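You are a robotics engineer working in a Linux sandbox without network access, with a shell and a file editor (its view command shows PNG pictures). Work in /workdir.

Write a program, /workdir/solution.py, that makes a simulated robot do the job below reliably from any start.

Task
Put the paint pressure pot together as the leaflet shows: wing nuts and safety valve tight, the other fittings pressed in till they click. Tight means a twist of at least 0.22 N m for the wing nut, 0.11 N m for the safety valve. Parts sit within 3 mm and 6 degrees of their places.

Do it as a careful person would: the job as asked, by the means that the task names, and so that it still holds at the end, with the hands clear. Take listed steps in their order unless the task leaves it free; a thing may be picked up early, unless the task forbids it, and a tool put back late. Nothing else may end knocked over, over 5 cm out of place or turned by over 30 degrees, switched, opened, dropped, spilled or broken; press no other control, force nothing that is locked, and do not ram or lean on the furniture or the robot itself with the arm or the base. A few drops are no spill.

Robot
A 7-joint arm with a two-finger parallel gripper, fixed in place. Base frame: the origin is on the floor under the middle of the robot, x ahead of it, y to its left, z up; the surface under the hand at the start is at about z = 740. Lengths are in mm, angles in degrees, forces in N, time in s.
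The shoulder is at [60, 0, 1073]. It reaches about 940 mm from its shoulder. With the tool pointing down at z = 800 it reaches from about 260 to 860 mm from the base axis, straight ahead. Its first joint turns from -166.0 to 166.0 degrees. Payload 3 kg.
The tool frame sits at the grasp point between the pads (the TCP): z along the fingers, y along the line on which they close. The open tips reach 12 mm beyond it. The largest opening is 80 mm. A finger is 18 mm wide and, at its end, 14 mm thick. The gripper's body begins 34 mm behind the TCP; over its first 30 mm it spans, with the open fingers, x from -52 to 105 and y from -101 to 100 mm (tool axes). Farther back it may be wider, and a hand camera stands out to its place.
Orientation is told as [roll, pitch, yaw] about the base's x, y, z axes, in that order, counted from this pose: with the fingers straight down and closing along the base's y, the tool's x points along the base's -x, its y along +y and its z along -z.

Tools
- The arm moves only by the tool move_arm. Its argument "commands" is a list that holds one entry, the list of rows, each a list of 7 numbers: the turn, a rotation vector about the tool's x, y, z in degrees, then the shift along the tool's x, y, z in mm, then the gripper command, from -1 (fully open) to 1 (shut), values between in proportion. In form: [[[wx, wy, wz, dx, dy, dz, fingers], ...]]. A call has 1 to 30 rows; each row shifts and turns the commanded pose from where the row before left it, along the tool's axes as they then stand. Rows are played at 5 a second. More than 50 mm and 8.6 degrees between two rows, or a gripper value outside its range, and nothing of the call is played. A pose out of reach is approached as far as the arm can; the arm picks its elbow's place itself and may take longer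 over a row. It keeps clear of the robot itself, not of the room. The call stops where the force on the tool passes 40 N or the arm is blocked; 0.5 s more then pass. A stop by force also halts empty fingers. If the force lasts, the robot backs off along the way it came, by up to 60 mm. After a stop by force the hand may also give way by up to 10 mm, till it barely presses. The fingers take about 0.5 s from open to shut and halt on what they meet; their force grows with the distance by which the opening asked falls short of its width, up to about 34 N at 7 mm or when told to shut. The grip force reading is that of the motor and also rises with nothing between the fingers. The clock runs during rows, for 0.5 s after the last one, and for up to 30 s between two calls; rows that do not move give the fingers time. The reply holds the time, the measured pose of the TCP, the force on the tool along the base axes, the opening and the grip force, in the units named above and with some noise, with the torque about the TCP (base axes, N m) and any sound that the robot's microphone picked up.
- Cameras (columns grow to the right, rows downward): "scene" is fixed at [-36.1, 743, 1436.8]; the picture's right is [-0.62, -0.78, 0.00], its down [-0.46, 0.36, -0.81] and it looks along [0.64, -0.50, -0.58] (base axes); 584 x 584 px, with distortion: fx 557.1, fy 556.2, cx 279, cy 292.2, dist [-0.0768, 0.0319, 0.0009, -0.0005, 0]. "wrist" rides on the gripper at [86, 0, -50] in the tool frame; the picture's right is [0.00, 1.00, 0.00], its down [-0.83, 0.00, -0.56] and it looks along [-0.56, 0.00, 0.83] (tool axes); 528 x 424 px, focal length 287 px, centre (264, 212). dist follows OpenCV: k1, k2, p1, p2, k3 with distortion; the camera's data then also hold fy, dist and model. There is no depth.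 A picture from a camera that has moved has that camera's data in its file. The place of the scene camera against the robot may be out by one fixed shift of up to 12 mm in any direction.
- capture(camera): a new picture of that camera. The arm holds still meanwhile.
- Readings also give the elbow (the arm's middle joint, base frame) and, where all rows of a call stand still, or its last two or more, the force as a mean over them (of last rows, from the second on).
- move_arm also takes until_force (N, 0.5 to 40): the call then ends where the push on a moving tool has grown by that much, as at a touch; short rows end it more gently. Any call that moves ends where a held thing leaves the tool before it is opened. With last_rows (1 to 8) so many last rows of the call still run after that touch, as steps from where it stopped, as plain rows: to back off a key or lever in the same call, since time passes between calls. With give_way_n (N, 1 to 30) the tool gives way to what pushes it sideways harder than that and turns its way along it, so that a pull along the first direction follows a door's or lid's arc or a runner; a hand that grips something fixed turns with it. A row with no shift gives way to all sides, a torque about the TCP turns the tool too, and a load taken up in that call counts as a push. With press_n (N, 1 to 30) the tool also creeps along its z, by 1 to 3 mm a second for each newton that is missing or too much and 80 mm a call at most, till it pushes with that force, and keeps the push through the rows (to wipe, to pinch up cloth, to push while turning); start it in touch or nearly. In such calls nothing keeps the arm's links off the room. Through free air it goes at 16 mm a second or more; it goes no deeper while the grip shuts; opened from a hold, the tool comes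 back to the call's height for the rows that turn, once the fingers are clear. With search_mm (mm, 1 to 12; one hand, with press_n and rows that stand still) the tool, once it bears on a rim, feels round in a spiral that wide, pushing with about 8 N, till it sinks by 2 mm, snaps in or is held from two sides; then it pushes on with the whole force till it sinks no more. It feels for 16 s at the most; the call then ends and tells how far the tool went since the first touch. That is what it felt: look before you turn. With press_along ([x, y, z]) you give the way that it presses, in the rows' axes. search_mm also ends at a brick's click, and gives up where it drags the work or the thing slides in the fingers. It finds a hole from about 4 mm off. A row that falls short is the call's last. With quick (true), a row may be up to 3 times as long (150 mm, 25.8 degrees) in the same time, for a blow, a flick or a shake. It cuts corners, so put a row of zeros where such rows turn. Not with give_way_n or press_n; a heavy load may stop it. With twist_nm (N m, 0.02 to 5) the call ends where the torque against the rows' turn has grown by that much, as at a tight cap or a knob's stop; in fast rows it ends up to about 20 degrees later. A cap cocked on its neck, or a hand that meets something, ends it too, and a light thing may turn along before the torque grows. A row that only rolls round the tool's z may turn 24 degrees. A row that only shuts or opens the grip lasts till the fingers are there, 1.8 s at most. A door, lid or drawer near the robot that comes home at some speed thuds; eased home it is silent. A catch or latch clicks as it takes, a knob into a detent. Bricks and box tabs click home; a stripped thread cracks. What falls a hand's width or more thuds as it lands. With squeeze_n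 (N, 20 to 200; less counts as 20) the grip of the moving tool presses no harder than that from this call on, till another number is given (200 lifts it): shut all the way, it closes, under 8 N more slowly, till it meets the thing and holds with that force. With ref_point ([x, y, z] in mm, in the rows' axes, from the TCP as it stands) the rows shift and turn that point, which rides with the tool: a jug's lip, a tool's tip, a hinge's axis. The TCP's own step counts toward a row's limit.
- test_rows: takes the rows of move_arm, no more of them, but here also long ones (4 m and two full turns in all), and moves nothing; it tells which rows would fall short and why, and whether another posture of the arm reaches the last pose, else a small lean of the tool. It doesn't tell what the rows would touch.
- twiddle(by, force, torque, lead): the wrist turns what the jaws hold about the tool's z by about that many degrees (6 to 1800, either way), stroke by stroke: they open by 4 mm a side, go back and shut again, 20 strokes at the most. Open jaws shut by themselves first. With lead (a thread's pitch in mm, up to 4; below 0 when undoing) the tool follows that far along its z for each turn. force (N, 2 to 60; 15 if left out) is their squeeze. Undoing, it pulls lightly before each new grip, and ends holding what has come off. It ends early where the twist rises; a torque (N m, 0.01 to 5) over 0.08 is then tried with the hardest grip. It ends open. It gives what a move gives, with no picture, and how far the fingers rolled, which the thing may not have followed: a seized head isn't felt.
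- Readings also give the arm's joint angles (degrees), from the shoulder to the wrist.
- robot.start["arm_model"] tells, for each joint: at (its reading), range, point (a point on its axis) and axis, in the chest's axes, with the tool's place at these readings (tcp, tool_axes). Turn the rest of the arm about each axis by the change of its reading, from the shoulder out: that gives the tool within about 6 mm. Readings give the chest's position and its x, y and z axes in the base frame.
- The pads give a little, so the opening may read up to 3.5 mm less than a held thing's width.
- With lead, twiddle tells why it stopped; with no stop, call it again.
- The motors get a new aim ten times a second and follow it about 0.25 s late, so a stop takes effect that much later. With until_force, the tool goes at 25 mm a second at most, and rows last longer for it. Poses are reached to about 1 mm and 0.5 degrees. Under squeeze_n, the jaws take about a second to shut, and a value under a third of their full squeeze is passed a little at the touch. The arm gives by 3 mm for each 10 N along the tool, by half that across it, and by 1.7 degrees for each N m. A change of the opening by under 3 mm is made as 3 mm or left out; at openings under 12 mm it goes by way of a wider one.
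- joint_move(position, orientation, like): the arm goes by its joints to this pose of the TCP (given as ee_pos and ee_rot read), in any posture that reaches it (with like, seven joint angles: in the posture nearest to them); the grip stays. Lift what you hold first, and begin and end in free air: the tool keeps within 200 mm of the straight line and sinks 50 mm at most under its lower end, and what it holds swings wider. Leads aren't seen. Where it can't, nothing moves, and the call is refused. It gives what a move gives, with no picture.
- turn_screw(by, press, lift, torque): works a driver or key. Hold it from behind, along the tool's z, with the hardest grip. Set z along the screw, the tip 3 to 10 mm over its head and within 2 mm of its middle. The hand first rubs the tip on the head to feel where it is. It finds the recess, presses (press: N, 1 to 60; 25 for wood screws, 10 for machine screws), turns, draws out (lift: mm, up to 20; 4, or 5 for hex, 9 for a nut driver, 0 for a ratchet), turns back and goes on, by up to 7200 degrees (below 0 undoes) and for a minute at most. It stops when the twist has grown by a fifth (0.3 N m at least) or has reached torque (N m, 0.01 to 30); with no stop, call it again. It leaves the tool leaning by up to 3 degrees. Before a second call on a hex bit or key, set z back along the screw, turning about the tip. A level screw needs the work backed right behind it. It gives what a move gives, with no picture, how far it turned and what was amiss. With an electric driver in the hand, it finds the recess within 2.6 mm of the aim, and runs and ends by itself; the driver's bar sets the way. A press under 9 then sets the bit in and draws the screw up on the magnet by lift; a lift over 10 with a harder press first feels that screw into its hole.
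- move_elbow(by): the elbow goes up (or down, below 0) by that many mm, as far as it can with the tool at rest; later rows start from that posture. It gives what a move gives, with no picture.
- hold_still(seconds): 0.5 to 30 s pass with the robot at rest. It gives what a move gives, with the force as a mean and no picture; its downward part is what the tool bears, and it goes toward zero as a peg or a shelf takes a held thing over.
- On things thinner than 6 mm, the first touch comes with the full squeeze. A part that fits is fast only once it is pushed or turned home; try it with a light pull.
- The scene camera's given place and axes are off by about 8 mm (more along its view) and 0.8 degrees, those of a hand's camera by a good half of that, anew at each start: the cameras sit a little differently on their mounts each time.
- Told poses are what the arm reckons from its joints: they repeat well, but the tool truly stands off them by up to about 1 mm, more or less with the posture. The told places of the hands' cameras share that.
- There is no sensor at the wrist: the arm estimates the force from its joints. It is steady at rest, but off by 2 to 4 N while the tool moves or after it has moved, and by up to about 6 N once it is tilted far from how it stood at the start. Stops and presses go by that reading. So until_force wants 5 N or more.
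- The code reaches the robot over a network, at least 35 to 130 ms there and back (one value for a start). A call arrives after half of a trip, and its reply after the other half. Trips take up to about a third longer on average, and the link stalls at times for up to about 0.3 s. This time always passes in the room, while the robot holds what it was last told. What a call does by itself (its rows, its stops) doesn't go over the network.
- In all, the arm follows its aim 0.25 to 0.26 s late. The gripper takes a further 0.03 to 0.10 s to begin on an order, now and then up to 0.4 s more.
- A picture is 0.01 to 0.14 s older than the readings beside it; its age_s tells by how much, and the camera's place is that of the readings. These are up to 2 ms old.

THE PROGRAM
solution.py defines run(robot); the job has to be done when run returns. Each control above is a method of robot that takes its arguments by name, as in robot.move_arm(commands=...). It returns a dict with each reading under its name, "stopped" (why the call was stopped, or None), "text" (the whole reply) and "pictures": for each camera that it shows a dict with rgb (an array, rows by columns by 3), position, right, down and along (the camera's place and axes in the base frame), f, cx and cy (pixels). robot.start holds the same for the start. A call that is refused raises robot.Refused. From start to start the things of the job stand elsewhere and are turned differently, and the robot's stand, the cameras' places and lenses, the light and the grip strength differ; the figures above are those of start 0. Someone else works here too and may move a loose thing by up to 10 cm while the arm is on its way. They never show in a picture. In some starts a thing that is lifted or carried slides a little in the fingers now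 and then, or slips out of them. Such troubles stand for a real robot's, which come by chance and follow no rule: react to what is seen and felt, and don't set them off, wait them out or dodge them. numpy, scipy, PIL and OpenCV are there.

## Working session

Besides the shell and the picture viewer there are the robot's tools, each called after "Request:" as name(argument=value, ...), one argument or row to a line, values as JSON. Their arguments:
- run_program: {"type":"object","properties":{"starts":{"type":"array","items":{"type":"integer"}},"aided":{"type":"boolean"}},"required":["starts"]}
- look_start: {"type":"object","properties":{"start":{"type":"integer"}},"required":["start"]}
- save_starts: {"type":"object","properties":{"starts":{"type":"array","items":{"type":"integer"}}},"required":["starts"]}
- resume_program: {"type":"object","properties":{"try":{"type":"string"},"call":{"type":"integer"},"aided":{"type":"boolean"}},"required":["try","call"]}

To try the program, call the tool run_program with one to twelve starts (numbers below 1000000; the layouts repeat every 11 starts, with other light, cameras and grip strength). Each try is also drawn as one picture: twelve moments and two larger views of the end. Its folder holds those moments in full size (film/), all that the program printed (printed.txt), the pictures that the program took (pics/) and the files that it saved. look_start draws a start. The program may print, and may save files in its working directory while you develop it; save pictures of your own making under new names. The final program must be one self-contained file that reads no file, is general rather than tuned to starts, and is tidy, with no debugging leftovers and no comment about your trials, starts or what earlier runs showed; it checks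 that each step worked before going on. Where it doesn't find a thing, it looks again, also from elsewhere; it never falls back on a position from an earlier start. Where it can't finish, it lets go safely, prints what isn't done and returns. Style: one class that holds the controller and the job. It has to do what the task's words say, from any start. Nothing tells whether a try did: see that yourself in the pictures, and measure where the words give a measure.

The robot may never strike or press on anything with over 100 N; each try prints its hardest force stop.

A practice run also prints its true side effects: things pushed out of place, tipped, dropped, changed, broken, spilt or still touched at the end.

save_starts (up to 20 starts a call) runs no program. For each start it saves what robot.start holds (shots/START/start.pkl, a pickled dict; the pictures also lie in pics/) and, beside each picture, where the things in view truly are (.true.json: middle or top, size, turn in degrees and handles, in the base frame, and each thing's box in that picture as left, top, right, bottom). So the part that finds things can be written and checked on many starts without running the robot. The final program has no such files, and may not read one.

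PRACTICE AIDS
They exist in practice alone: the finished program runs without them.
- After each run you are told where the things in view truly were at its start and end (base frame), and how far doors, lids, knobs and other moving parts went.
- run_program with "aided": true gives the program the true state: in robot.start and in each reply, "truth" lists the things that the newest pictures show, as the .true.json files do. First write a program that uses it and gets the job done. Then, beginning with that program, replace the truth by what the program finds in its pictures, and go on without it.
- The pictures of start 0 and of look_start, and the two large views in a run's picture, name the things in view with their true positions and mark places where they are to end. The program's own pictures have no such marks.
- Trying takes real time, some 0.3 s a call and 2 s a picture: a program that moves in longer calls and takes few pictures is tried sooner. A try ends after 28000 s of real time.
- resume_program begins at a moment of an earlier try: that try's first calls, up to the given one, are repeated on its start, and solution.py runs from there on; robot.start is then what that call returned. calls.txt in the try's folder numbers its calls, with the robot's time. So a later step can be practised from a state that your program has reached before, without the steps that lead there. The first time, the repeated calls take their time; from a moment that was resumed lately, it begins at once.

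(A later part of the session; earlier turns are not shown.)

```bash
cd /workdir; wc -l src/*; cat mk.sh; cat src/a_geo.py
```

```text
  220 src/a_geo.py
  107 src/b_parts.py
  250 src/c_vision.py
  126 src/d_arm.py
  112 src/e_see.py
  270 src/f_job.py
 1085 total
#!/bin/sh
cd /workdir; cat src/[a-f]_*.py > solution.py
if [ "$1" = dev ]; then python3 - <<'P'
t=open('/workdir/devtail.py').read().replace("exec(open('/workdir/devhooks.py').read())",open('/workdir/devhooks.py').read())
open('/workdir/solution.py','a').write(t)
P
fi
python3 -m py_compile solution.py
"""Assembles the paint pressure pot in the order of its leaflet.

Things are found by fitting their known shapes to the edges in the hand camera's pictures.
Poses are 4 x 4 matrices in the robot's base frame; lengths are in mm, angles in degrees.
"""
from functools import lru_cache
from itertools import product
from types import SimpleNamespace as Record

import cv2
import numpy as np
from scipy.spatial.transform import Rotation

# ---------------------------------------------------------------- poses

UP = np.array([0.0, 0.0, 1.0])
FINGERS_DOWN = np.diag([-1.0, 1.0, -1.0, 1.0])
inverse = np.linalg.inv
norm = np.linalg.norm


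def frame(x=0.0, y=0.0, z=0.0, yaw=0.0, pitch=0.0, roll=0.0):
    pose = np.eye(4)
    pose[:3, :3] = Rotation.from_euler("xyz", [roll, pitch, yaw], degrees=True).as_matrix()
    pose[:3, 3] = x, y, z
    return pose


def place(pose, points):
    return np.asarray(points, float) @ pose[:3, :3].T + pose[:3, 3]


def shifted(pose, by):
    pose = pose.copy()
    pose[:3, 3] += by
    return pose


def turned(pose, rotation_vector, about=None):
    """The pose turned by a rotation vector (base axes) about a point, by default its origin."""
    about = pose[:3, 3] if about is None else np.asarray(about, float)
    turn = np.eye(4)
    turn[:3, :3] = Rotation.from_rotvec(rotation_vector, degrees=True).as_matrix()
    turn[:3, 3] = about - turn[:3, :3] @ about
    return turn @ pose


def turn_of(matrix):
    return Rotation.from_matrix(matrix[:3, :3]).as_rotvec(degrees=True)


def swing(start, end):
    """The shortest rotation vector that takes one direction to another."""
    axis = np.cross(start, end)
    return axis / max(norm(axis), 1e-9) * np.degrees(np.arctan2(norm(axis), np.dot(start, end)))


def tilt(pose):
    return float(np.degrees(np.arccos(np.clip(pose[2, 2], -1, 1))))


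def heading(vector):
    return float(np.degrees(np.arctan2(vector[1], vector[0])))


def apart(a, b):
    return float(norm(a[:3, 3] - b[:3, 3]))


def wrapped(angle, period=360.0):
    return (angle + period / 2) % period - period / 2


def raised_to(pose, z):
    return shifted(pose, UP * (z - pose[2, 3]))


def levelled(pose):
    return turned(pose, swing(pose[:3, 2], UP))


def mean_pose(poses):
    mean = shifted(np.eye(4), np.mean([pose[:3, 3] for pose in poses], 0))
    mean[:3, :3] = Rotation.from_matrix([pose[:3, :3] for pose in poses]).mean().as_matrix()
    return mean


# ---------------------------------------------------------------- shapes


def ring(radius, count):
    angle = np.arange(count) * 2 * np.pi / count
    return radius * np.stack([np.cos(angle), np.sin(angle)], 1)


def at_height(outline, z):
    return np.column_stack([outline, np.full(len(outline), float(z))])


def line_points(starts, ends, spacing):
    """Points at about that spacing along straight lines, with their tangents."""
    lengths = norm(ends - starts, axis=1)
    counts = np.round(lengths / spacing).astype(int)
    line = np.repeat(np.arange(len(counts)), counts)
    share = (np.arange(len(line)) - (np.cumsum(counts) - counts)[line] + 0.5) / counts[line]
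    run = (ends - starts)[line]
    return starts[line] + share[:, None] * run, run / lengths[line, None]


def make_solid(skin, **form):
    middle = (skin.min(0) + skin.max(0)) / 2
    return Record(skin=skin, middle=middle, size=norm(skin - middle, axis=1).max(), **form)


def cylinder(radius, z0, z1, at=(0, 0), bore=0.0, top=None):
    """A round solid along z. With top, its radius runs to that value."""
    radii = radius, radius if top is None else top
    skin = [at_height(ring(r, 8 + int(1.5 * r)) + at, z)
            for r, z in np.linspace((radii[0], z0), (radii[1], z1), 2 + int((z1 - z0) / 12))]
    return make_solid(np.vstack(skin), round=True, radii=radii, z=(z0, z1), at=np.array(at, float), bore=bore)


def prism(outline, z0, z1, axes=(0, 1, 2)):
    """A convex outline drawn out from z0 to z1. axes tells which column is x, y and z."""
    low, high = (at_height(np.array(outline, float), z)[:, list(axes)] for z in (z0, z1))
    onward = np.roll(low, -1, 0)
    normals = np.vstack([np.cross(onward - low, high - low), high[:2] - low[:2]])
    anchors = np.vstack([low, low[0], high[0]])
    normals *= (np.sign(((anchors - (low + high).mean(0) / 2) * normals).sum(1)) / norm(normals, axis=1))[:, None]
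    starts, ends = np.vstack([low, high, low]), np.vstack([onward, np.roll(high, -1, 0), high])
    return make_solid(np.vstack([low, high, line_points(starts, ends, 5)[0]]), round=False, normals=normals,
                      offsets=(normals * anchors).sum(1), starts=starts, ends=ends)


def box(x0, x1, y0, y1, z0, z1):
    return prism([(x0, y0), (x1, y0), (x1, y1), (x0, y1)], z0, z1)


def hexagon(radius, z0, z1, at=(0, 0)):
    return prism(ring(radius, 6) + at, z0, z1)


def solid_edges(solid, eye, spacing):
    """Points and tangents along a solid's edges and along its outline as seen from the eye."""
    if not solid.round:
        return [line_points(solid.starts, solid.ends, spacing)]
    found = []
    for radius, z in [*zip(solid.radii, solid.z), *((solid.bore, z) for z in solid.z if solid.bore)]:
        unit = ring(1.0, max(6, int(2 * np.pi * radius / spacing)))
        found.append((at_height(radius * unit + solid.at, z), at_height(unit[:, ::-1] * (-1, 1), 0)))
    to_eye = eye[:2] - solid.at
    slope = (solid.radii[1] - solid.radii[0]) / (solid.z[1] - solid.z[0])
    cosine = (solid.radii[0] + slope * (eye[2] - solid.z[0])) / max(norm(to_eye), 1e-6)
    if abs(cosine) < 1:
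        angle = np.arctan2(to_eye[1], to_eye[0]) + np.arccos(cosine) * np.array([-1, 1])
        unit = np.stack([np.cos(angle), np.sin(angle)], 1)
        found.append(line_points(*(at_height(r * unit + solid.at, z) for r, z in zip(solid.radii, solid.z)), spacing))
    return found


def within_radius(start, run, radius, growth):
    """The stretch of each ray (start + t * run) that lies within radius + t * growth of the z axis."""
    a = (run[:, :2] ** 2).sum(1) - growth ** 2
    b = (start[:, :2] * run[:, :2]).sum(1) - radius * growth
    a = np.where(np.abs(a) < 1e-9, 1e-9, a)
    root = np.sqrt(np.maximum(b * b - a * ((start[:, :2] ** 2).sum(1) - radius ** 2), 0))
    first, last = (-b - root) / a, (-b + root) / a
    steep = a < 0
    return (np.where(steep & (growth < 0), -np.inf, first), np.where(steep & (growth > 0), np.inf, last))


def hidden(solids, points, eye, skin=0.2):
    """Which points have one of the solids between them and the eye."""
    run = eye - points
    run[np.abs(run) < 1e-9] = 1e-9
    blocked = np.zeros(len(points), bool)
    for solid in solids:
        if solid.round:
            start = points - (*solid.at, 0)
            ends = (np.array([solid.z[0] + skin, solid.z[1] - skin]) - start[:, 2:]) / run[:, 2:]
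            slope = (solid.radii[1] - solid.radii[0]) / (solid.z[1] - solid.z[0])
            radius = solid.radii[0] - skin + slope * (start[:, 2] - solid.z[0])
            first, last = within_radius(start, run, radius, slope * run[:, 2])
            first, last = np.maximum(first, ends.min(1)).clip(min=0), np.minimum(last, ends.max(1)).clip(max=1)
            inside = first < last
            if solid.bore:
                opens, closes = within_radius(start, run, solid.bore + skin, np.zeros(len(run)))
                inside &= (first < opens) | (last > closes)
        else:
            rate = run @ solid.normals.T + 1e-12
            reach = (solid.offsets - skin - points @ solid.normals.T) / rate
            inside = np.where(rate < 0, reach, 0).max(1).clip(min=0) < np.where(rate > 0, reach, 1).min(1).clip(max=1)
        blocked |= inside
    return blocked


def outside(solid, points):
    """How far at least each point lies outside a solid."""
    if not solid.round:
        return (points @ solid.normals.T - solid.offsets).max(1)
    radius, z = norm(points[:, :2] - solid.at, axis=1), points[:, 2]
    inner = solid.bore - radius if solid.bore else z - np.inf
    return np.max([radius - max(solid.radii), inner, solid.z[0] - z, z - solid.z[1]], axis=0)


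def touches(bodies, others, margin):
    """Whether any of the bodies, given as (shape, pose), comes within the margin of one of the others."""
    for (shape, pose), (other, other_pose) in product(bodies, others):
        there = inverse(other_pose) @ pose
        middles, sizes = place(there, [solid.middle for solid in shape]), np.array([solid.size for solid in shape])
        for obstacle in other:
            for index in np.flatnonzero(outside(obstacle, middles) - sizes < margin):
                if (outside(obstacle, place(there, shape[index].skin)).min() < margin
                        or outside(shape[index], place(inverse(there), obstacle.skin)).min() < margin):
                    return True
    return False


def skin_of(shape):
    return np.vstack([solid.skin for solid in shape])
```

```bash
cd /workdir; cat src/b_parts.py src/c_vision.py
```

```text
# ---------------------------------------------------------------- the parts, each from its base up

STUDS = [(-58.7, 58.7), (58.7, -58.7), (-58.7, -58.7), (58.7, 58.7)]
WING = np.array([(8.3, 2.4), (17.2, 6.9), (21.2, 15.2), (19.6, 22.1), (13, 22.2), (8.3, 13.2)])

SHAPES = {
    "pot": [cylinder(62.8, 0, 133, bore=59.8), cylinder(95, 125, 130, bore=62.6), cylinder(62, 0, 5),
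            *(cylinder(3.9, 130, 157, at) for at in STUDS)],
    "liner": [cylinder(56.4, 0, 122.3, bore=53.2)],
    "gasket": [cylinder(75.9, 0, 5, bore=64.5)],
    "lid": [cylinder(95.2, 0, 5.8), cylinder(14, 6, 35.6, bore=5.9), cylinder(10.8, 6, 23.4, (0, -50), bore=5),
            cylinder(11.6, 6, 17.6, (0, 45.8), bore=5.2), hexagon(10.4, 6, 18.3, (-50, 0)),
            cylinder(4.8, 18.2, 18.3, (-50, 0)), *(cylinder(4.2, 5.7, 5.8, at) for at in STUDS)],
    "nut": [cylinder(8.4, 0, 12.4, bore=4.1), *(prism(WING * (side, 1), -1.8, 1.8, (0, 2, 1)) for side in (1, -1))],
    "valve": [hexagon(12.4, 11, 24.8), cylinder(5, 2, 11), cylinder(7.8, 24.8, 39.6), cylinder(3, 39.6, 44.8),
              cylinder(5.8, 44.8, 47.8)],
    "tube": [cylinder(10.8, 134.7, 150.6), cylinder(4.7, 0, 134.7), cylinder(6.1, 150.6, 163.8),
             cylinder(6.5, 163.8, 171, top=5.4)],
    "gauge": [cylinder(20.8, 24.4, 41.7), cylinder(5, 0, 24.4), cylinder(18.2, 42.2, 42.3)],
    "regulator": [cylinder(18.1, 17.8, 40.2), cylinder(18.1, 40.2, 50.2, top=15), cylinder(6, 0, 17.8),
                  cylinder(5, 50.2, 59.2), cylinder(5, 59.2, 62.4, top=3)],
    "knob": [cylinder(15.6, 0, 20.2)],
}


def handling(width, grip, seat, on="lid", wall=0.0, entry=12.0, stop=0.0):
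    """How a part is taken and where it goes.

    The jaws close to width, at the height grip over its base, and on its wall if that radius is given. Its seat is
    told from the base of the part that it goes on. It first meets that part entry above its seat, and is let go
    stop above it.
    """
    return Record(width=width, grip=grip, seat=seat, on=on, wall=wall, entry=entry, stop=stop)


LEAFLET = [("liner", handling(3, 121, (0, 0, 5), "pot", wall=54.8, entry=128, stop=20)),
           ("gasket", handling(11, 13, (0, 0, 130), "pot", wall=70.2, entry=3, stop=2.6)),
           ("lid", handling(28, 26, (0, 0, 135), "pot", entry=22)),
           *(("nut", handling(16.5, 16, (*stud, 141), "pot", entry=16, stop=8)) for stud in STUDS),
           ("valve", handling(22.5, 25.4, (-50, 0, 8), entry=10.5, stop=5)),
           ("tube", handling(21.5, 151, (0, 45.8, -116.5), entry=134)),
           ("gauge", handling(41, 36, (0, -50, 11))),
           ("regulator", handling(35.5, 35, (0, 0, 22.5), entry=13)),
           ("knob", handling(31, 18, (0, 0, 50.5), "regulator"))]
PUSH_FITS = ("tube", "gauge", "regulator", "knob")

# The board that the kit lies on and what stands round it, from the middle of the pot's foot.
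BOARD_HEIGHT = 752.0
BOARD = [box(-215, 145, -450, 450, -12, 0), box(-175, -125, -195, -145, 0, 60), box(-175, -125, -395, -200, 0, 20)]
STANDS = [*(box(-38, 118, y - 4, y + 4, 0, 12) for y in (-238, -162)),
          *(box(-82, 112, y - 4, y + 4, 0, 12) for y in (192.5, 287.5)),
          *(cylinder(3.3, 0, 13, (-170, y)) for y in (180, 250, 320, 390)),
          box(-81, 81, -10, 10, 0, 14), box(-10, 10, -81, 81, 0, 14)]
ROOM = [box(-255, 595, -600, 600, -40, -12), box(-255, 595, -620, -600, -12, 600), box(175, 400, -50, 560, -12, 260)]
BENCH = [*BOARD, *SHAPES["pot"], cylinder(95, 12, 18, (15, 240)), cylinder(76.3, 12, 17, (40, -200), 64.2)]
ELBOW_ROOM = [cylinder(38, 4, 45), cylinder(112, 45, 150)]
HOLDERS = {"gasket": (40, -200, 12), "lid": (15, 240, 12), "valve": (-150, -370, 9), "tube": (-150, -170, 0),
           "regulator": (-150, -235, 6)}


def middle_of(kind):
    skin = skin_of(SHAPES[kind])
    return (skin.min(0) + skin.max(0)) / 2


def resting_poses(kind, lying):
    """The poses in which a part stands, or lies, on level ground, with its middle over the origin."""
    yaws = {"nut": range(0, 180, 15), "lid": range(0, 360, 10), "valve": (0, 20, 40)}.get(kind, (0,))
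    turns = [frame(yaw=yaw) for yaw in yaws]
    if kind == "knob":
        turns += [frame(yaw=yaw, roll=25) for yaw in range(0, 360, 60)]
    if lying:
        turns = [frame(yaw=yaw, roll=90) @ frame(yaw=roll)
                 for yaw in range(0, 360, 15) for roll in ((0, -25, 25) if kind == "nut" else (0,))]
    return [shifted(turn, (*-place(turn, middle_of(kind))[:2], -place(turn, skin_of(SHAPES[kind]))[:, 2].min()))
            for turn in turns]


def ground_under(board, points):
    """The height of the board or the table under each point; NaN beyond the table."""
    flat = place(inverse(board), points) * (1, 1, 0)
    on_board, on_table = outside(BOARD[0], flat) <= 0, outside(ROOM[0], flat - UP * 12) <= 0
    return board[2, 3] + np.where(on_board, 0, np.where(on_table, -12, np.nan))


# ---------------------------------------------------------------- the hand, in the tool's axes

FINGERTIP = 12.3
REACH = 708.0
PALM = [prism([(-24, -31), (24, -31), (35, -100), (-35, -100)], -105, 105, (0, 2, 1)),
        box(-56, 110, -22, 22, -95, -52), box(70, 110, -22, 22, -52, -41), cylinder(50, -210, -100)]
WRIST = [cylinder(68, -68, 68)]


@lru_cache(maxsize=None)
def fingers(width, short=0.0):
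    pad = np.array([(0, FINGERTIP - short), (13.5, FINGERTIP - short), (15, -9), (0, -9)])
    shank = np.array([(0, -9), (15, -9), (28, -36), (8, -36)])
    return [prism((outline + (width / 2, 0)) * (side, 1), -10, 10, (2, 0, 1))
            for outline in (pad, shank) for side in (1, -1)]


def pointing(x=0.0, y=0.0, z=0.0, yaw=0.0, lean=0.0):
    """A tool pose with the fingers down; a positive lean about the closing axis lifts the camera."""
    return frame(x, y, z, yaw, lean) @ FINGERS_DOWN


# ---------------------------------------------------------------- pictures


def make_view(picture, screens=()):
    """A picture with its edges. screens are (shape, pose) pairs that always stand in its way."""
    rgb, focal = picture["rgb"], picture["f"]
    if picture.get("dist") is not None:
        lens = np.array([[focal, 0, picture["cx"]], [0, picture.get("fy", focal), picture["cy"]], [0, 0, 1]])
        ideal = lens.copy()
        ideal[1, 1] = focal
        rgb = cv2.undistort(rgb, lens, np.array(picture["dist"], float), None, ideal)
    told = np.eye(4)
    left, _, right = np.linalg.svd(np.array([picture[axis] for axis in ("right", "down", "along")]).T)
    told[:3, :3], told[:3, 3] = left @ right, picture["position"]
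    tone = cv2.GaussianBlur(np.sqrt(rgb.astype(np.float32) + 4), (0, 0), 0.8)
    dx, dy = cv2.Sobel(tone, cv2.CV_32F, 1, 0) / 8, cv2.Sobel(tone, cv2.CV_32F, 0, 1) / 8
    grain = float(np.median(np.sqrt((dx ** 2 + dy ** 2).sum(2))))
    return Record(rgb=rgb, focal=focal, centre=np.array([picture["cx"], picture["cy"]]) - 0.5,
                  size=np.array(rgb.shape[1::-1]), told=told, pose=told, dx=dx, dy=dy,
                  faint=max(0.12, 2.5 * grain), screens=list(screens), maps={})


def project(view, points):
    local = (points - view.pose[:3, 3]) @ view.pose[:3, :3]
    depth = np.maximum(local[..., 2:], 1.0)
    return view.focal * local[..., :2] / depth + view.centre, depth[..., 0]


def in_picture(view, pixels, border=3):
    return ((pixels > border) & (pixels < view.size - 1 - border)).all(-1)


def in_sight(view, points, others=()):
    seen = in_picture(view, project(view, points)[0])
    for shape, pose in [*view.screens, *others]:
        back = inverse(pose)
        seen[seen] = ~hidden(shape, place(back, points[seen]), place(back, view.pose[:3, 3]))
    return seen


def contour(view, shape, pose, others=(), gap=4.0):
    """The edge points of a shape that show in a view, about gap pixels apart.

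    Gives the points, their normals in the picture, and the share that nothing else hides.
    """
    eye = place(inverse(pose), view.pose[:3, 3])
    spacing = gap * norm(eye - shape[0].middle) / view.focal
    edges = [edge for solid in shape for edge in solid_edges(solid, eye, spacing)]
    points, tangents = (np.vstack(column) for column in zip(*edges))
    front = ~hidden(shape, points, eye)
    points, tangents = place(pose, points[front]), tangents[front] @ pose[:3, :3].T
    seen = in_sight(view, points, others)
    points, tangents = points[seen], tangents[seen]
    run = (project(view, points + 0.1 * tangents)[0] - project(view, points)[0]) * 10 * spacing / gap
    length = norm(run, axis=1)
    long = length > 0.25
    return points[long], (run[:, ::-1] * (1, -1))[long] / length[long, None], seen.mean() if len(seen) else 0.0


def nearest_edges(view, pixels, normals, span):
    """How far along its normal each pixel's best edge lies, within span, and how clear it is (0 to 1)."""
    steps = np.arange(-span - 0.5, span + 0.6, 0.5)
    spots = (pixels[:, None] + steps[:, None] * normals[:, None]).astype(np.float32)
    dx, dy = (cv2.remap(d, spots[..., 0], spots[..., 1], cv2.INTER_CUBIC) for d in (view.dx, view.dy))
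    nx, ny = normals.T[:, :, None, None]
    across, along = norm(dx * nx + dy * ny, axis=2), norm(dx * ny - dy * nx, axis=2)
    before, middle, after = across[:, :-2], across[:, 1:-1], across[:, 2:]
    strength = np.maximum(across - 1.5 * along, 0)[:, 1:-1] * ((middle >= before) & (middle > after))
    clear = strength ** 2 / (strength ** 2 + view.faint ** 2)
    merit = strength / (strength + 3 * view.faint) * np.exp(-0.5 * (steps[1:-1] / span) ** 2)
    best = np.arange(len(pixels)), merit.argmax(1)
    between = 0.25 * (before - after)[best] / np.minimum((before + after - 2 * middle)[best], -1e-6)
    return steps[1:-1][best[1]] + between.clip(-0.25, 0.25), clear[best]


def edge_equations(view, shape, pose, others, span):
    """Weighted equations that pull a shape's edges onto the picture's: points, slopes and misses."""
    points, normals, _ = contour(view, shape, pose, others, gap=3.0)
    if len(points) < 5:
        return np.zeros((0, 3)), np.zeros((0, 3)), np.zeros(0), np.zeros(0)
    pixels, depth = project(view, points)
    miss, clear = nearest_edges(view, pixels, normals, span)
    slope = np.column_stack([view.focal * normals, -(normals * (pixels - view.centre)).sum(1)]) / depth[:, None]
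    return points, slope @ view.pose[:3, :3].T, miss, clear


def motion_rows(points, slope, about):
    """How the edges move in the picture as a body shifts (mm) and turns (degrees) about a point."""
    return np.hstack([slope, np.radians(np.cross(points - about, slope))])


def robust_step(rows, miss, clear, span, doubt, drift):
    """The change of the unknowns that best meets the edges, held back by doubt about their drift."""
    step = np.zeros(rows.shape[1])
    stiffness = 1 / np.asarray(doubt, float) ** 2
    for scale in (span, span / 2, span / 4):
        weight = clear / (1 + ((miss - rows @ step) / max(scale, 0.35)) ** 2) / max(1.0, span / 2) ** 2
        step = np.linalg.solve(rows.T @ (rows * weight[:, None]) + np.diag(stiffness),
                               rows.T @ (weight * miss) - stiffness * drift)
    return step


def fit(views, shape, pose, doubt, others=(), spans=(5, 3, 2, 1.5, 1.5), axes=np.eye(4)):
    """The pose near the given one at which the shape best meets the views' edges.

    doubt tells how far the pose may be out: along each of the axes, then about each of them.
    """
    drift, axes = np.zeros(6), np.kron(np.eye(2), axes[:3, :3])
    for span in spans:
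        points, slope, miss, clear = (np.concatenate(column) for column in
                                      zip(*(edge_equations(view, shape, pose, others, span) for view in views)))
        middle = place(pose, shape[0].middle)
        step = robust_step(motion_rows(points, slope, middle) @ axes, miss, clear, span, doubt, drift)
        pose, drift = shifted(turned(pose, (axes @ step)[3:], middle), (axes @ step)[:3]), drift + step
    return pose


def fit_mount(views, shape, poses):
    """How the camera sits off its told place, from the poses at which one upright thing showed in several views.

    Gives that offset and the thing's pose; the views are corrected.
    """
    pose = levelled(raised_to(mean_pose(poses), BOARD_HEIGHT))
    mount = mean_pose([inverse(view.told) @ pose @ inverse(seen) @ view.pose for view, seen in zip(views, poses)])
    for span in (4, 3, 2, 1.5, 1.5):
        equations = []
        for view in views:
            view.pose = view.told @ mount
            points, slope, miss, clear = edge_equations(view, shape, pose, (), span)
            camera = -motion_rows(points, slope, view.pose[:3, 3]) @ np.kron(np.eye(2), view.pose[:3, :3])
            equations.append((np.hstack([camera, motion_rows(points, slope, pose[:3, 3])[:, (0, 1, 5)]]), miss, clear))
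        step = robust_step(*(np.concatenate(column) for column in zip(*equations)), span, [10] * 9, np.zeros(9))
        mount = mount @ shifted(turned(np.eye(4), step[3:6]), step[:3])
        pose = shifted(turned(pose, UP * step[8]), (*step[6:8], 0))
    for view in views:
        view.pose = view.told @ mount
    return mount, pose


def support(view, shape, pose, others=()):
    """The share of a shape's visible edges that the picture bears out, and the share that is visible."""
    points, normals, visible = contour(view, shape, pose, others, gap=2.0)
    if len(points) < 12:
        return 0.0, 0.0
    miss, clear = nearest_edges(view, project(view, points)[0], normals, 1.5)
    return float((clear * np.exp(-0.5 * (miss / 0.9) ** 2)).mean()), visible


def edge_maps(view, slack):
    """For eight edge directions, how well each pixel lies on such an edge, within slack pixels."""
    if slack not in view.maps:
        xx, xy, yy = (view.dx ** 2).sum(2), (view.dx * view.dy).sum(2), (view.dy ** 2).sum(2)
        power, direction = np.hypot(xx - yy, 2 * xy), np.arctan2(2 * xy, xx - yy)
        clear = power / (power + (2 * view.faint) ** 2)
        disc = cv2.getStructuringElement(cv2.MORPH_ELLIPSE, (2 * slack - 1,) * 2)
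        maps = np.array([cv2.GaussianBlur(cv2.dilate(
            clear * np.maximum(np.cos(direction - k * np.pi / 4), 0).astype(np.float32) ** 2, disc), (0, 0), slack / 2)
            for k in range(8)])
        view.maps[slack] = maps - 0.6 * maps.mean(0)
    return view.maps[slack]


def slide(view, shape, pose, shifts, others=(), slack=2, gap=5.0):
    """Tries a pose at each of the shifts; gives the best match and that pose."""
    points, normals, visible = contour(view, shape, pose, others, gap)
    if len(points) < 10 or visible < 0.25:
        return -1.0, pose
    keep = slice(None, None, 1 + len(points) // 150)
    direction = np.round(np.arctan2(normals[keep, 1], normals[keep, 0]) * 8 / np.pi).astype(int) % 8
    pixels = np.round(project(view, points[keep] + shifts[:, None])[0]).astype(int).clip(0, view.size - 1)
    match = edge_maps(view, slack)[direction, pixels[..., 1], pixels[..., 0]].mean(1)
    return float(match.max()), shifted(pose, shifts[match.argmax()])


def grid(reach, step):
    line = np.arange(-int(reach / step), int(reach / step) + 1) * step
    return at_height(np.stack(np.meshgrid(line, line), -1).reshape(-1, 2), 0)


def credit(views, shape, pose, others):
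    """How well the views that show a shape bear it out, from 0 to 1; the nearer ones count more."""
    scores, visible = np.array([support(view, shape, pose, others) for view in views]).T
    weights = visible ** 2 / np.array([apart(view.pose, pose) for view in views]) ** 2
    return float(scores @ weights / weights.sum()) if visible.max() > 0.3 else 0.0


def without(view, others):
    """A copy of a view with the edges of known things wiped out."""
    keep = np.ones(view.dx.shape[:2], np.uint8)
    for shape, pose in others:
        for pixel in project(view, contour(view, shape, pose, others, gap=2.0)[0])[0]:
            cv2.circle(keep, pixel.round().astype(int).tolist(), 2, 0, -1)
    return Record(**{**vars(view), "dx": view.dx * keep[..., None], "dy": view.dy * keep[..., None], "maps": {}})


def busy_ranges(view, points, size, others):
    """How far from the camera each point is; infinite where it is hidden or nothing shows round it."""
    pixels, depth = project(view, points)
    shown = in_sight(view, points, others) & in_picture(view, pixels, 12)
    if shown.any():
        window = int(2 * size * view.focal / np.median(depth[shown])) + 1
        busy = cv2.blur(edge_maps(view, 3).max(0), (window, window)) * window
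        shown[shown] = busy[tuple(pixels[shown].astype(int).T[::-1])] > 3
    return np.where(shown, norm(points - view.pose[:3, 3], axis=1), np.inf)


def search(views, kind, poses, board, centre, reach, others, count=8):
    """Looks for a part that rests in one of the poses within reach of a point. Gives (credit, pose), best first."""
    shape, middle = SHAPES[kind], place(poses[0], middle_of(kind))
    size = norm(skin_of(shape) - middle_of(kind), axis=1).max()
    step = (6 if size > 50 else 3.3) * np.clip(min(norm(view.pose[:3, 3] - centre) for view in views) / 300, 0.6, 1)
    spots = grid(reach, step) + centre
    spots[:, 2] = ground_under(board, spots)
    spots = spots[np.isfinite(spots[:, 2]) & (place(inverse(board), spots)[:, 0] < 200)]
    bare = [without(view, others) for view in views]
    ranges = np.array([busy_ranges(view, spots + middle, size, others) for view in bare])
    shown = np.isfinite(ranges.min(0))
    tiles = np.column_stack([ranges.argmin(0), spots[:, :2] // (16 * step)]).astype(int)[shown]
    tries = []
    for tile in np.unique(tiles, axis=0):
        group = spots[shown][(tiles == tile).all(1)]
        spot = group[norm(group - group.mean(0), axis=1).argmin()]
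        tries += sorted((slide(bare[tile[0]], shape, shifted(pose, spot), group - spot, slack=3) for pose in poses),
                        key=lambda found: -found[0])[:2]
    found = []
    for _, pose in sorted(tries, key=lambda found: -found[0])[:count]:
        near = [view for view in views if contour(view, shape, pose, others)[2] > 0.3] or views
        pose = fit(near, shape, pose, (5, 5, 2, 4, 4, 10), others, spans=(6, 4, 3))
        pose = fit(near, shape, pose, (5, 5, 5, 10, 10, 10), others, spans=(4, 3, 2, 1.5, 1.5))
        visible = max(contour(view, shape, pose, others)[2] for view in near)
        found.append((credit(near, shape, pose, others) * min(1, visible / 0.8), pose))
    return sorted(found, key=lambda found: -found[0])


def find_bench(view, shoulder):
    """The board's pose from a wide view of the room, or None if the board doesn't show."""
    tries = []
    for spot in grid(900, 210) + (*shoulder[:2], BOARD_HEIGHT):
        if 350 < norm((spot - shoulder)[:2]) < 1000 and in_picture(view, project(view, spot)[0]):
            for yaw in heading(spot - shoulder) + np.arange(-72, 73, 4):
                tries.append(slide(view, BENCH, frame(*spot, yaw), grid(100, 10), slack=4, gap=12))
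    fits = [fit([view], BENCH, pose, (15, 15, 15, 1, 1, 3), spans=(10, 8, 5, 3, 2, 2))
            for _, pose in sorted(tries, key=lambda t: -t[0])[:8]]
    scores = [support(view, BENCH, pose)[0] for pose in fits]
    if not fits or max(scores) < 0.4:
        return None
    pose = fits[int(np.argmax(scores))]
    return frame(*pose[:2, 3], BOARD_HEIGHT, heading(pose[:3, 0]))
```

```bash
cd /workdir; cat src/d_arm.py src/e_see.py
```

```text
# ---------------------------------------------------------------- the controller and the job


class PotAssembly:
    """Drives the arm and puts the pot together. A step that goes wrong raises RuntimeError and is tried anew."""

    def __init__(self, robot):
        self.robot = robot
        self.note(robot.start)
        self.shoulder = np.add(robot.start["chest position"], robot.start["arm_model"]["point"][0])
        self.camera = inverse(self.tool) @ make_view(robot.start["pictures"]["wrist"]).told
        self.mount = np.eye(4)
        self.width = 80.0
        self.board = None
        self.pot = Record(kind="pot", pose=None)
        self.parts = [Record(kind=kind, pose=None, placed=False, **vars(how)) for kind, how in LEAFLET]
        self.held = self.hold = None

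    # ------------------------------------------------------------ moving

    def note(self, reply):
        self.reply = reply
        self.opening = reply["opening"]
        self.tool = frame(*reply["ee_pos"], *reply["ee_rot"][::-1]) @ FINGERS_DOWN

    def rows(self, poses):
        steps = [inverse(start) @ end for start, end in zip([self.tool, *poses], poses)]
        return [[float(value) for value in (*turn_of(step), *step[:3, 3], 1 - self.width / 40)] for step in steps]

    def play(self, poses, **options):
        """Goes through the poses, one to a row. Tells whether it got to the end."""
        for first in range(0, len(poses), 29):
            self.note(self.robot.move_arm(commands=[self.rows(poses[first:first + 29])], **options))
            if self.held and self.opening < 0.4 * self.held.width:
                lost, self.held = self.held, None
                lost.pose = raised_to(self.tool @ self.hold, BOARD_HEIGHT)
                raise RuntimeError(f"the {lost.kind} slipped out of the fingers")
            if self.reply["stopped"]:
                return False
        return True

    def azimuth(self, pose):
        return heading(pose[:3, 3] - self.shoulder)

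    def posture(self, pose):
        """A tool pose as its place, its lean (a rotation vector) and the wrist's turn from straight ahead."""
        lean = swing(-UP, pose[:3, 2])
        twist = heading(-turned(pose, -lean)[:3, 0]) - self.azimuth(pose)
        return np.array([*pose[:3, 3], *lean, wrapped(twist - 45) + 45])

    def pose_of(self, posture):
        yaw = posture[6] + heading(posture[:3] - self.shoulder)
        return turned(pointing(*posture[:3], yaw), posture[3:6])

    def line(self, start, end, pace=40.0):
        """The rows' poses of a straight move, with the wrist turning the way that its range allows."""
        first, last = self.posture(start), self.posture(end)
        turn = norm(last[3:6] - first[3:6]) + abs(last[6] - first[6])
        turn += 1.4 * abs(wrapped(self.azimuth(end) - self.azimuth(start)))
        count = 1 + int(max(apart(start, end) / pace, turn / 8))
        return [self.pose_of(posture) for posture in np.linspace(first, last, count + 1)[1:]]

    def wrist(self, pose):
        back = place(pose, (0, 0, -207))
        inward = place(inverse(pose), self.shoulder)[:2]
        return shifted(pose, back - pose[:3, 3] + pose[:3, :2] @ (88 * inward / norm(inward)))

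    def in_reach(self, pose):
        return norm(self.wrist(pose)[:3, 3] - self.shoulder) < REACH and abs(self.posture(pose)[6] - 45) < 152

    def drawn_in(self, pose):
        """The pose, moved towards the robot as far as the arm's length asks."""
        while norm(self.wrist(pose)[:3, 3] - self.shoulder) > REACH:
            pose = shifted(pose, -5 * frame(yaw=self.azimuth(pose))[:3, 0])
        return pose

    def bodies(self, *left_out):
        """The (shape, pose) of everything on the bench, but for what is held or left out."""
        things = [thing for thing in (self.pot, *self.parts)
                  if thing.pose is not None and not any(thing is other for other in (self.held, *left_out))]
        return [(BOARD + STANDS + ROOM, self.board), *((SHAPES[thing.kind], thing.pose) for thing in things)]

    def hand(self, pose, width, short=0.0):
        wrist = self.wrist(pose)
        to_elbow = self.shoulder + 300 * UP - wrist[:3, 3]
        forearm = shifted(wrist, 110 * to_elbow / norm(to_elbow))
        return [(fingers(round(width), short) + PALM, pose), (WRIST, wrist), (WRIST, forearm)]

    def has_room(self, pose, width, margin, *left_out):
        """Whether the hand fits there with that margin all round; only the fingertips may come nearer."""
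        return not touches(self.hand(pose, width, margin), self.bodies(*left_out), margin)

    def load(self, pose):
        return [(SHAPES[self.held.kind], pose @ self.hold)] if self.held else []

    def move(self, *goals, pace=40.0):
        """Straight moves through free air."""
        poses = [pose for start, end in zip([self.tool, *goals], goals) for pose in self.line(start, end, pace)]
        if not self.play(poses + poses[-1:]):
            raise RuntimeError(f"the arm was stopped: {self.reply['stopped']}")

    def settle(self, goal, pace=40.0):
        """Moves to a pose in free air and takes out what the joints' friction leaves."""
        for _ in range(4):
            if apart(self.tool, goal) < 0.5 and norm(turn_of(inverse(self.tool) @ goal)) < 0.35:
                break
            self.move(goal, pace=pace)

    def travel(self, goal):
        """Goes up, across and down to a pose, high enough to pass over all that is on the way."""
        for height in np.arange(max(self.tool[2, 3], goal[2, 3]), 1200, 20):
            up, over = (self.drawn_in(raised_to(pose, height)) for pose in (self.tool, goal))
            if not any(touches(self.hand(pose, self.opening) + self.load(pose), self.bodies(), 15)
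                       for pose in self.line(up, over, 25)[:-1]):
                break
        self.move(up, over, goal)

    def creep(self, goal, pace=2.5, force=9):
        """Moves slowly to a pose. Tells whether it got there without meeting anything."""
        return self.play(self.line(self.tool, goal, pace), until_force=force)

    def set_fingers(self, width):
        self.width = float(np.clip(width, 0, 80))
        self.play([self.tool])

    # ------------------------------------------------------------ seeing

    def look(self):
        view = make_view(self.robot.capture(camera="wrist")["pictures"]["wrist"])
        view.tool = view.told @ inverse(self.camera)
        view.pose = view.told @ self.mount
        view.screens = [(fingers(round(self.opening) - 1), view.tool), (PALM[:1], view.tool)]
        return view

    def overhead(self, point, height, twist=0.0):
        return self.drawn_in(self.pose_of(np.array([*point[:2], height, 0, 0, 0, twist])))

    def find_board(self):
        self.board = find_bench(make_view(self.robot.start["pictures"]["scene"]), self.shoulder)
        self.pot.pose = self.board
        self.move(self.overhead(self.board[:3, 3], self.tool[2, 3]), self.overhead(self.board[:3, 3], 1090))
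        view = self.look()
        board = slide(view, BENCH, self.board, grid(80, 5), slack=3)[1]
        board = fit([view], BENCH, board, (9, 9, 9, 1, 1, 3), spans=(10, 8, 5, 3, 2))
        self.pot.pose = self.board = levelled(raised_to(board, BOARD_HEIGHT))

    def calibrate(self):
        """Looks at the pot with the wrist turned all round, which shows how the camera sits on the hand."""
        shape, views, poses = SHAPES["pot"], [], []
        for aside, height, twist in ((0, 1030, -90), (-110, 1010, 0), (110, 1010, 0), (0, 1030, 90), (0, 1030, 180),
                                     (0, 960, 180), (0, 960, 0)):
            self.move(self.overhead(place(self.board, (0, aside, 0)), height, twist))
            views.append(self.look())
            pose = slide(views[-1], shape, self.pot.pose, grid(36, 2), slack=3)[1]
            poses.append(fit(views[-1:], shape, pose, (9, 9, 9, 1, 1, 3), spans=(10, 8, 5, 3, 2, 2)))
        self.mount, self.pot.pose = fit_mount(views, shape, poses)
        self.board = self.pot.pose
        if credit(views, shape, self.pot.pose, ()) < 0.35:
            raise RuntimeError("the pot doesn't show clearly")

    def hunt(self, part, views, centre, reach, fallen=False):
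        """The likeliest poses of a part in the views, standing or, if it may have fallen, lying."""
        found = []
        for lying in (False, True) if fallen or part.kind == "nut" else (False,):
            found += search(views, part.kind, resting_poses(part.kind, lying), self.board, centre, reach,
                            self.bodies(part), 4 + int(reach / (30 if lying else 100)))
        return sorted(found, key=lambda pair: -pair[0])

    def refit(self, part, views, pose, doubt):
        others = self.bodies(part)
        pose = fit(views, SHAPES[part.kind], pose, doubt, others)
        return credit(views, SHAPES[part.kind], pose, others), pose

    def survey(self, x=-170, yaw=0, fallen=False):
        """Passes along the board and finds all the loose parts anew."""
        views = []
        for y in (-390, -130, 130, 390):
            self.travel(self.drawn_in(raised_to(self.board @ pointing(x, y, 0, yaw), 1000 if x < -120 else 1030)))
            views.append(self.look())
        loose = [part for part in self.parts if not part.placed and part is not self.held]
        for part in loose:
            part.pose = None
        self.board = fit(views, BOARD, self.board, (2, 2, 0.01, 0.01, 0.01, 1), self.bodies()[1:])
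        for part in loose:
            if part.kind in HOLDERS:
                score, pose = self.refit(part, views, self.board @ frame(*HOLDERS[part.kind]), (3, 3, 1, 1, 1, 3))
                part.pose = pose if score > 0.38 else None
        found = {}
        for part in sorted(loose, key=lambda part: part.kind == "nut"):
            if part.pose is None:
                if part.kind not in found:
                    found[part.kind] = self.hunt(part, views, self.board[:3, 3], 600, fallen)
                taken = [(SHAPES[other.kind], other.pose) for other in loose if other.pose is not None]
                part.pose = next((pose for score, pose in found[part.kind]
                                  if score > 0.4 and not touches([(SHAPES[part.kind], pose)], taken, 0)), None)

    def locate(self, part):
        """Looks at a part from where the hand is; if it has gone, looks round for it. Tells whether it was there."""
        views, before = [self.look()], part.pose
        centre = place(before, middle_of(part.kind))
        found = [self.refit(part, views, before, (3, 3, 1, 2, 2, 5))]
        if part.kind not in HOLDERS:
            found += self.hunt(part, views, centre, 20)
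        score, part.pose = max(found, key=lambda pair: pair[0])
        if score > 0.42:
            return True
        for twist in (0, 120):
            self.travel(self.overhead(centre, 960, twist))
            score, part.pose = max([(0, before), *self.hunt(part, [self.look()], centre, 170, fallen=True)],
                                   key=lambda pair: pair[0])
            if score > 0.48:
                return False
        part.pose = None
        return False

    def look_at_hold(self, view):
        """Measures how the held part sits in the fingers."""
        shape, others = SHAPES[self.held.kind], self.bodies()
        doubt = (2, 1, 1, 3, 3, 3) if self.held.wall else (2, 0.3, 1, 0.5, 2, 2)
        pose = fit([view], shape, view.tool @ self.hold, doubt, others, axes=view.tool)
        self.hold = inverse(view.tool) @ pose
        return credit([view], shape, pose, others)

    def look_at_pot(self, view):
        """Follows the pot, with all that is on it, if it has shifted."""
        top = self.part("lid") if self.part("lid").placed else self.pot
        others = self.bodies(top) + self.load(view.tool)
        pose = fit([view], SHAPES[top.kind], top.pose, (1, 1, 0.01, 0.01, 0.01, 1), others)
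        score, visible = support(view, SHAPES[top.kind], pose, others)
        if score > 0.4 and visible > 0.4:
            shift = pose @ inverse(top.pose)
            for thing in (self.pot, *(part for part in self.parts if part.placed)):
                thing.pose = shift @ thing.pose

    def part(self, kind):
        return self.pot if kind == "pot" else next(part for part in self.parts if part.kind == kind)
```

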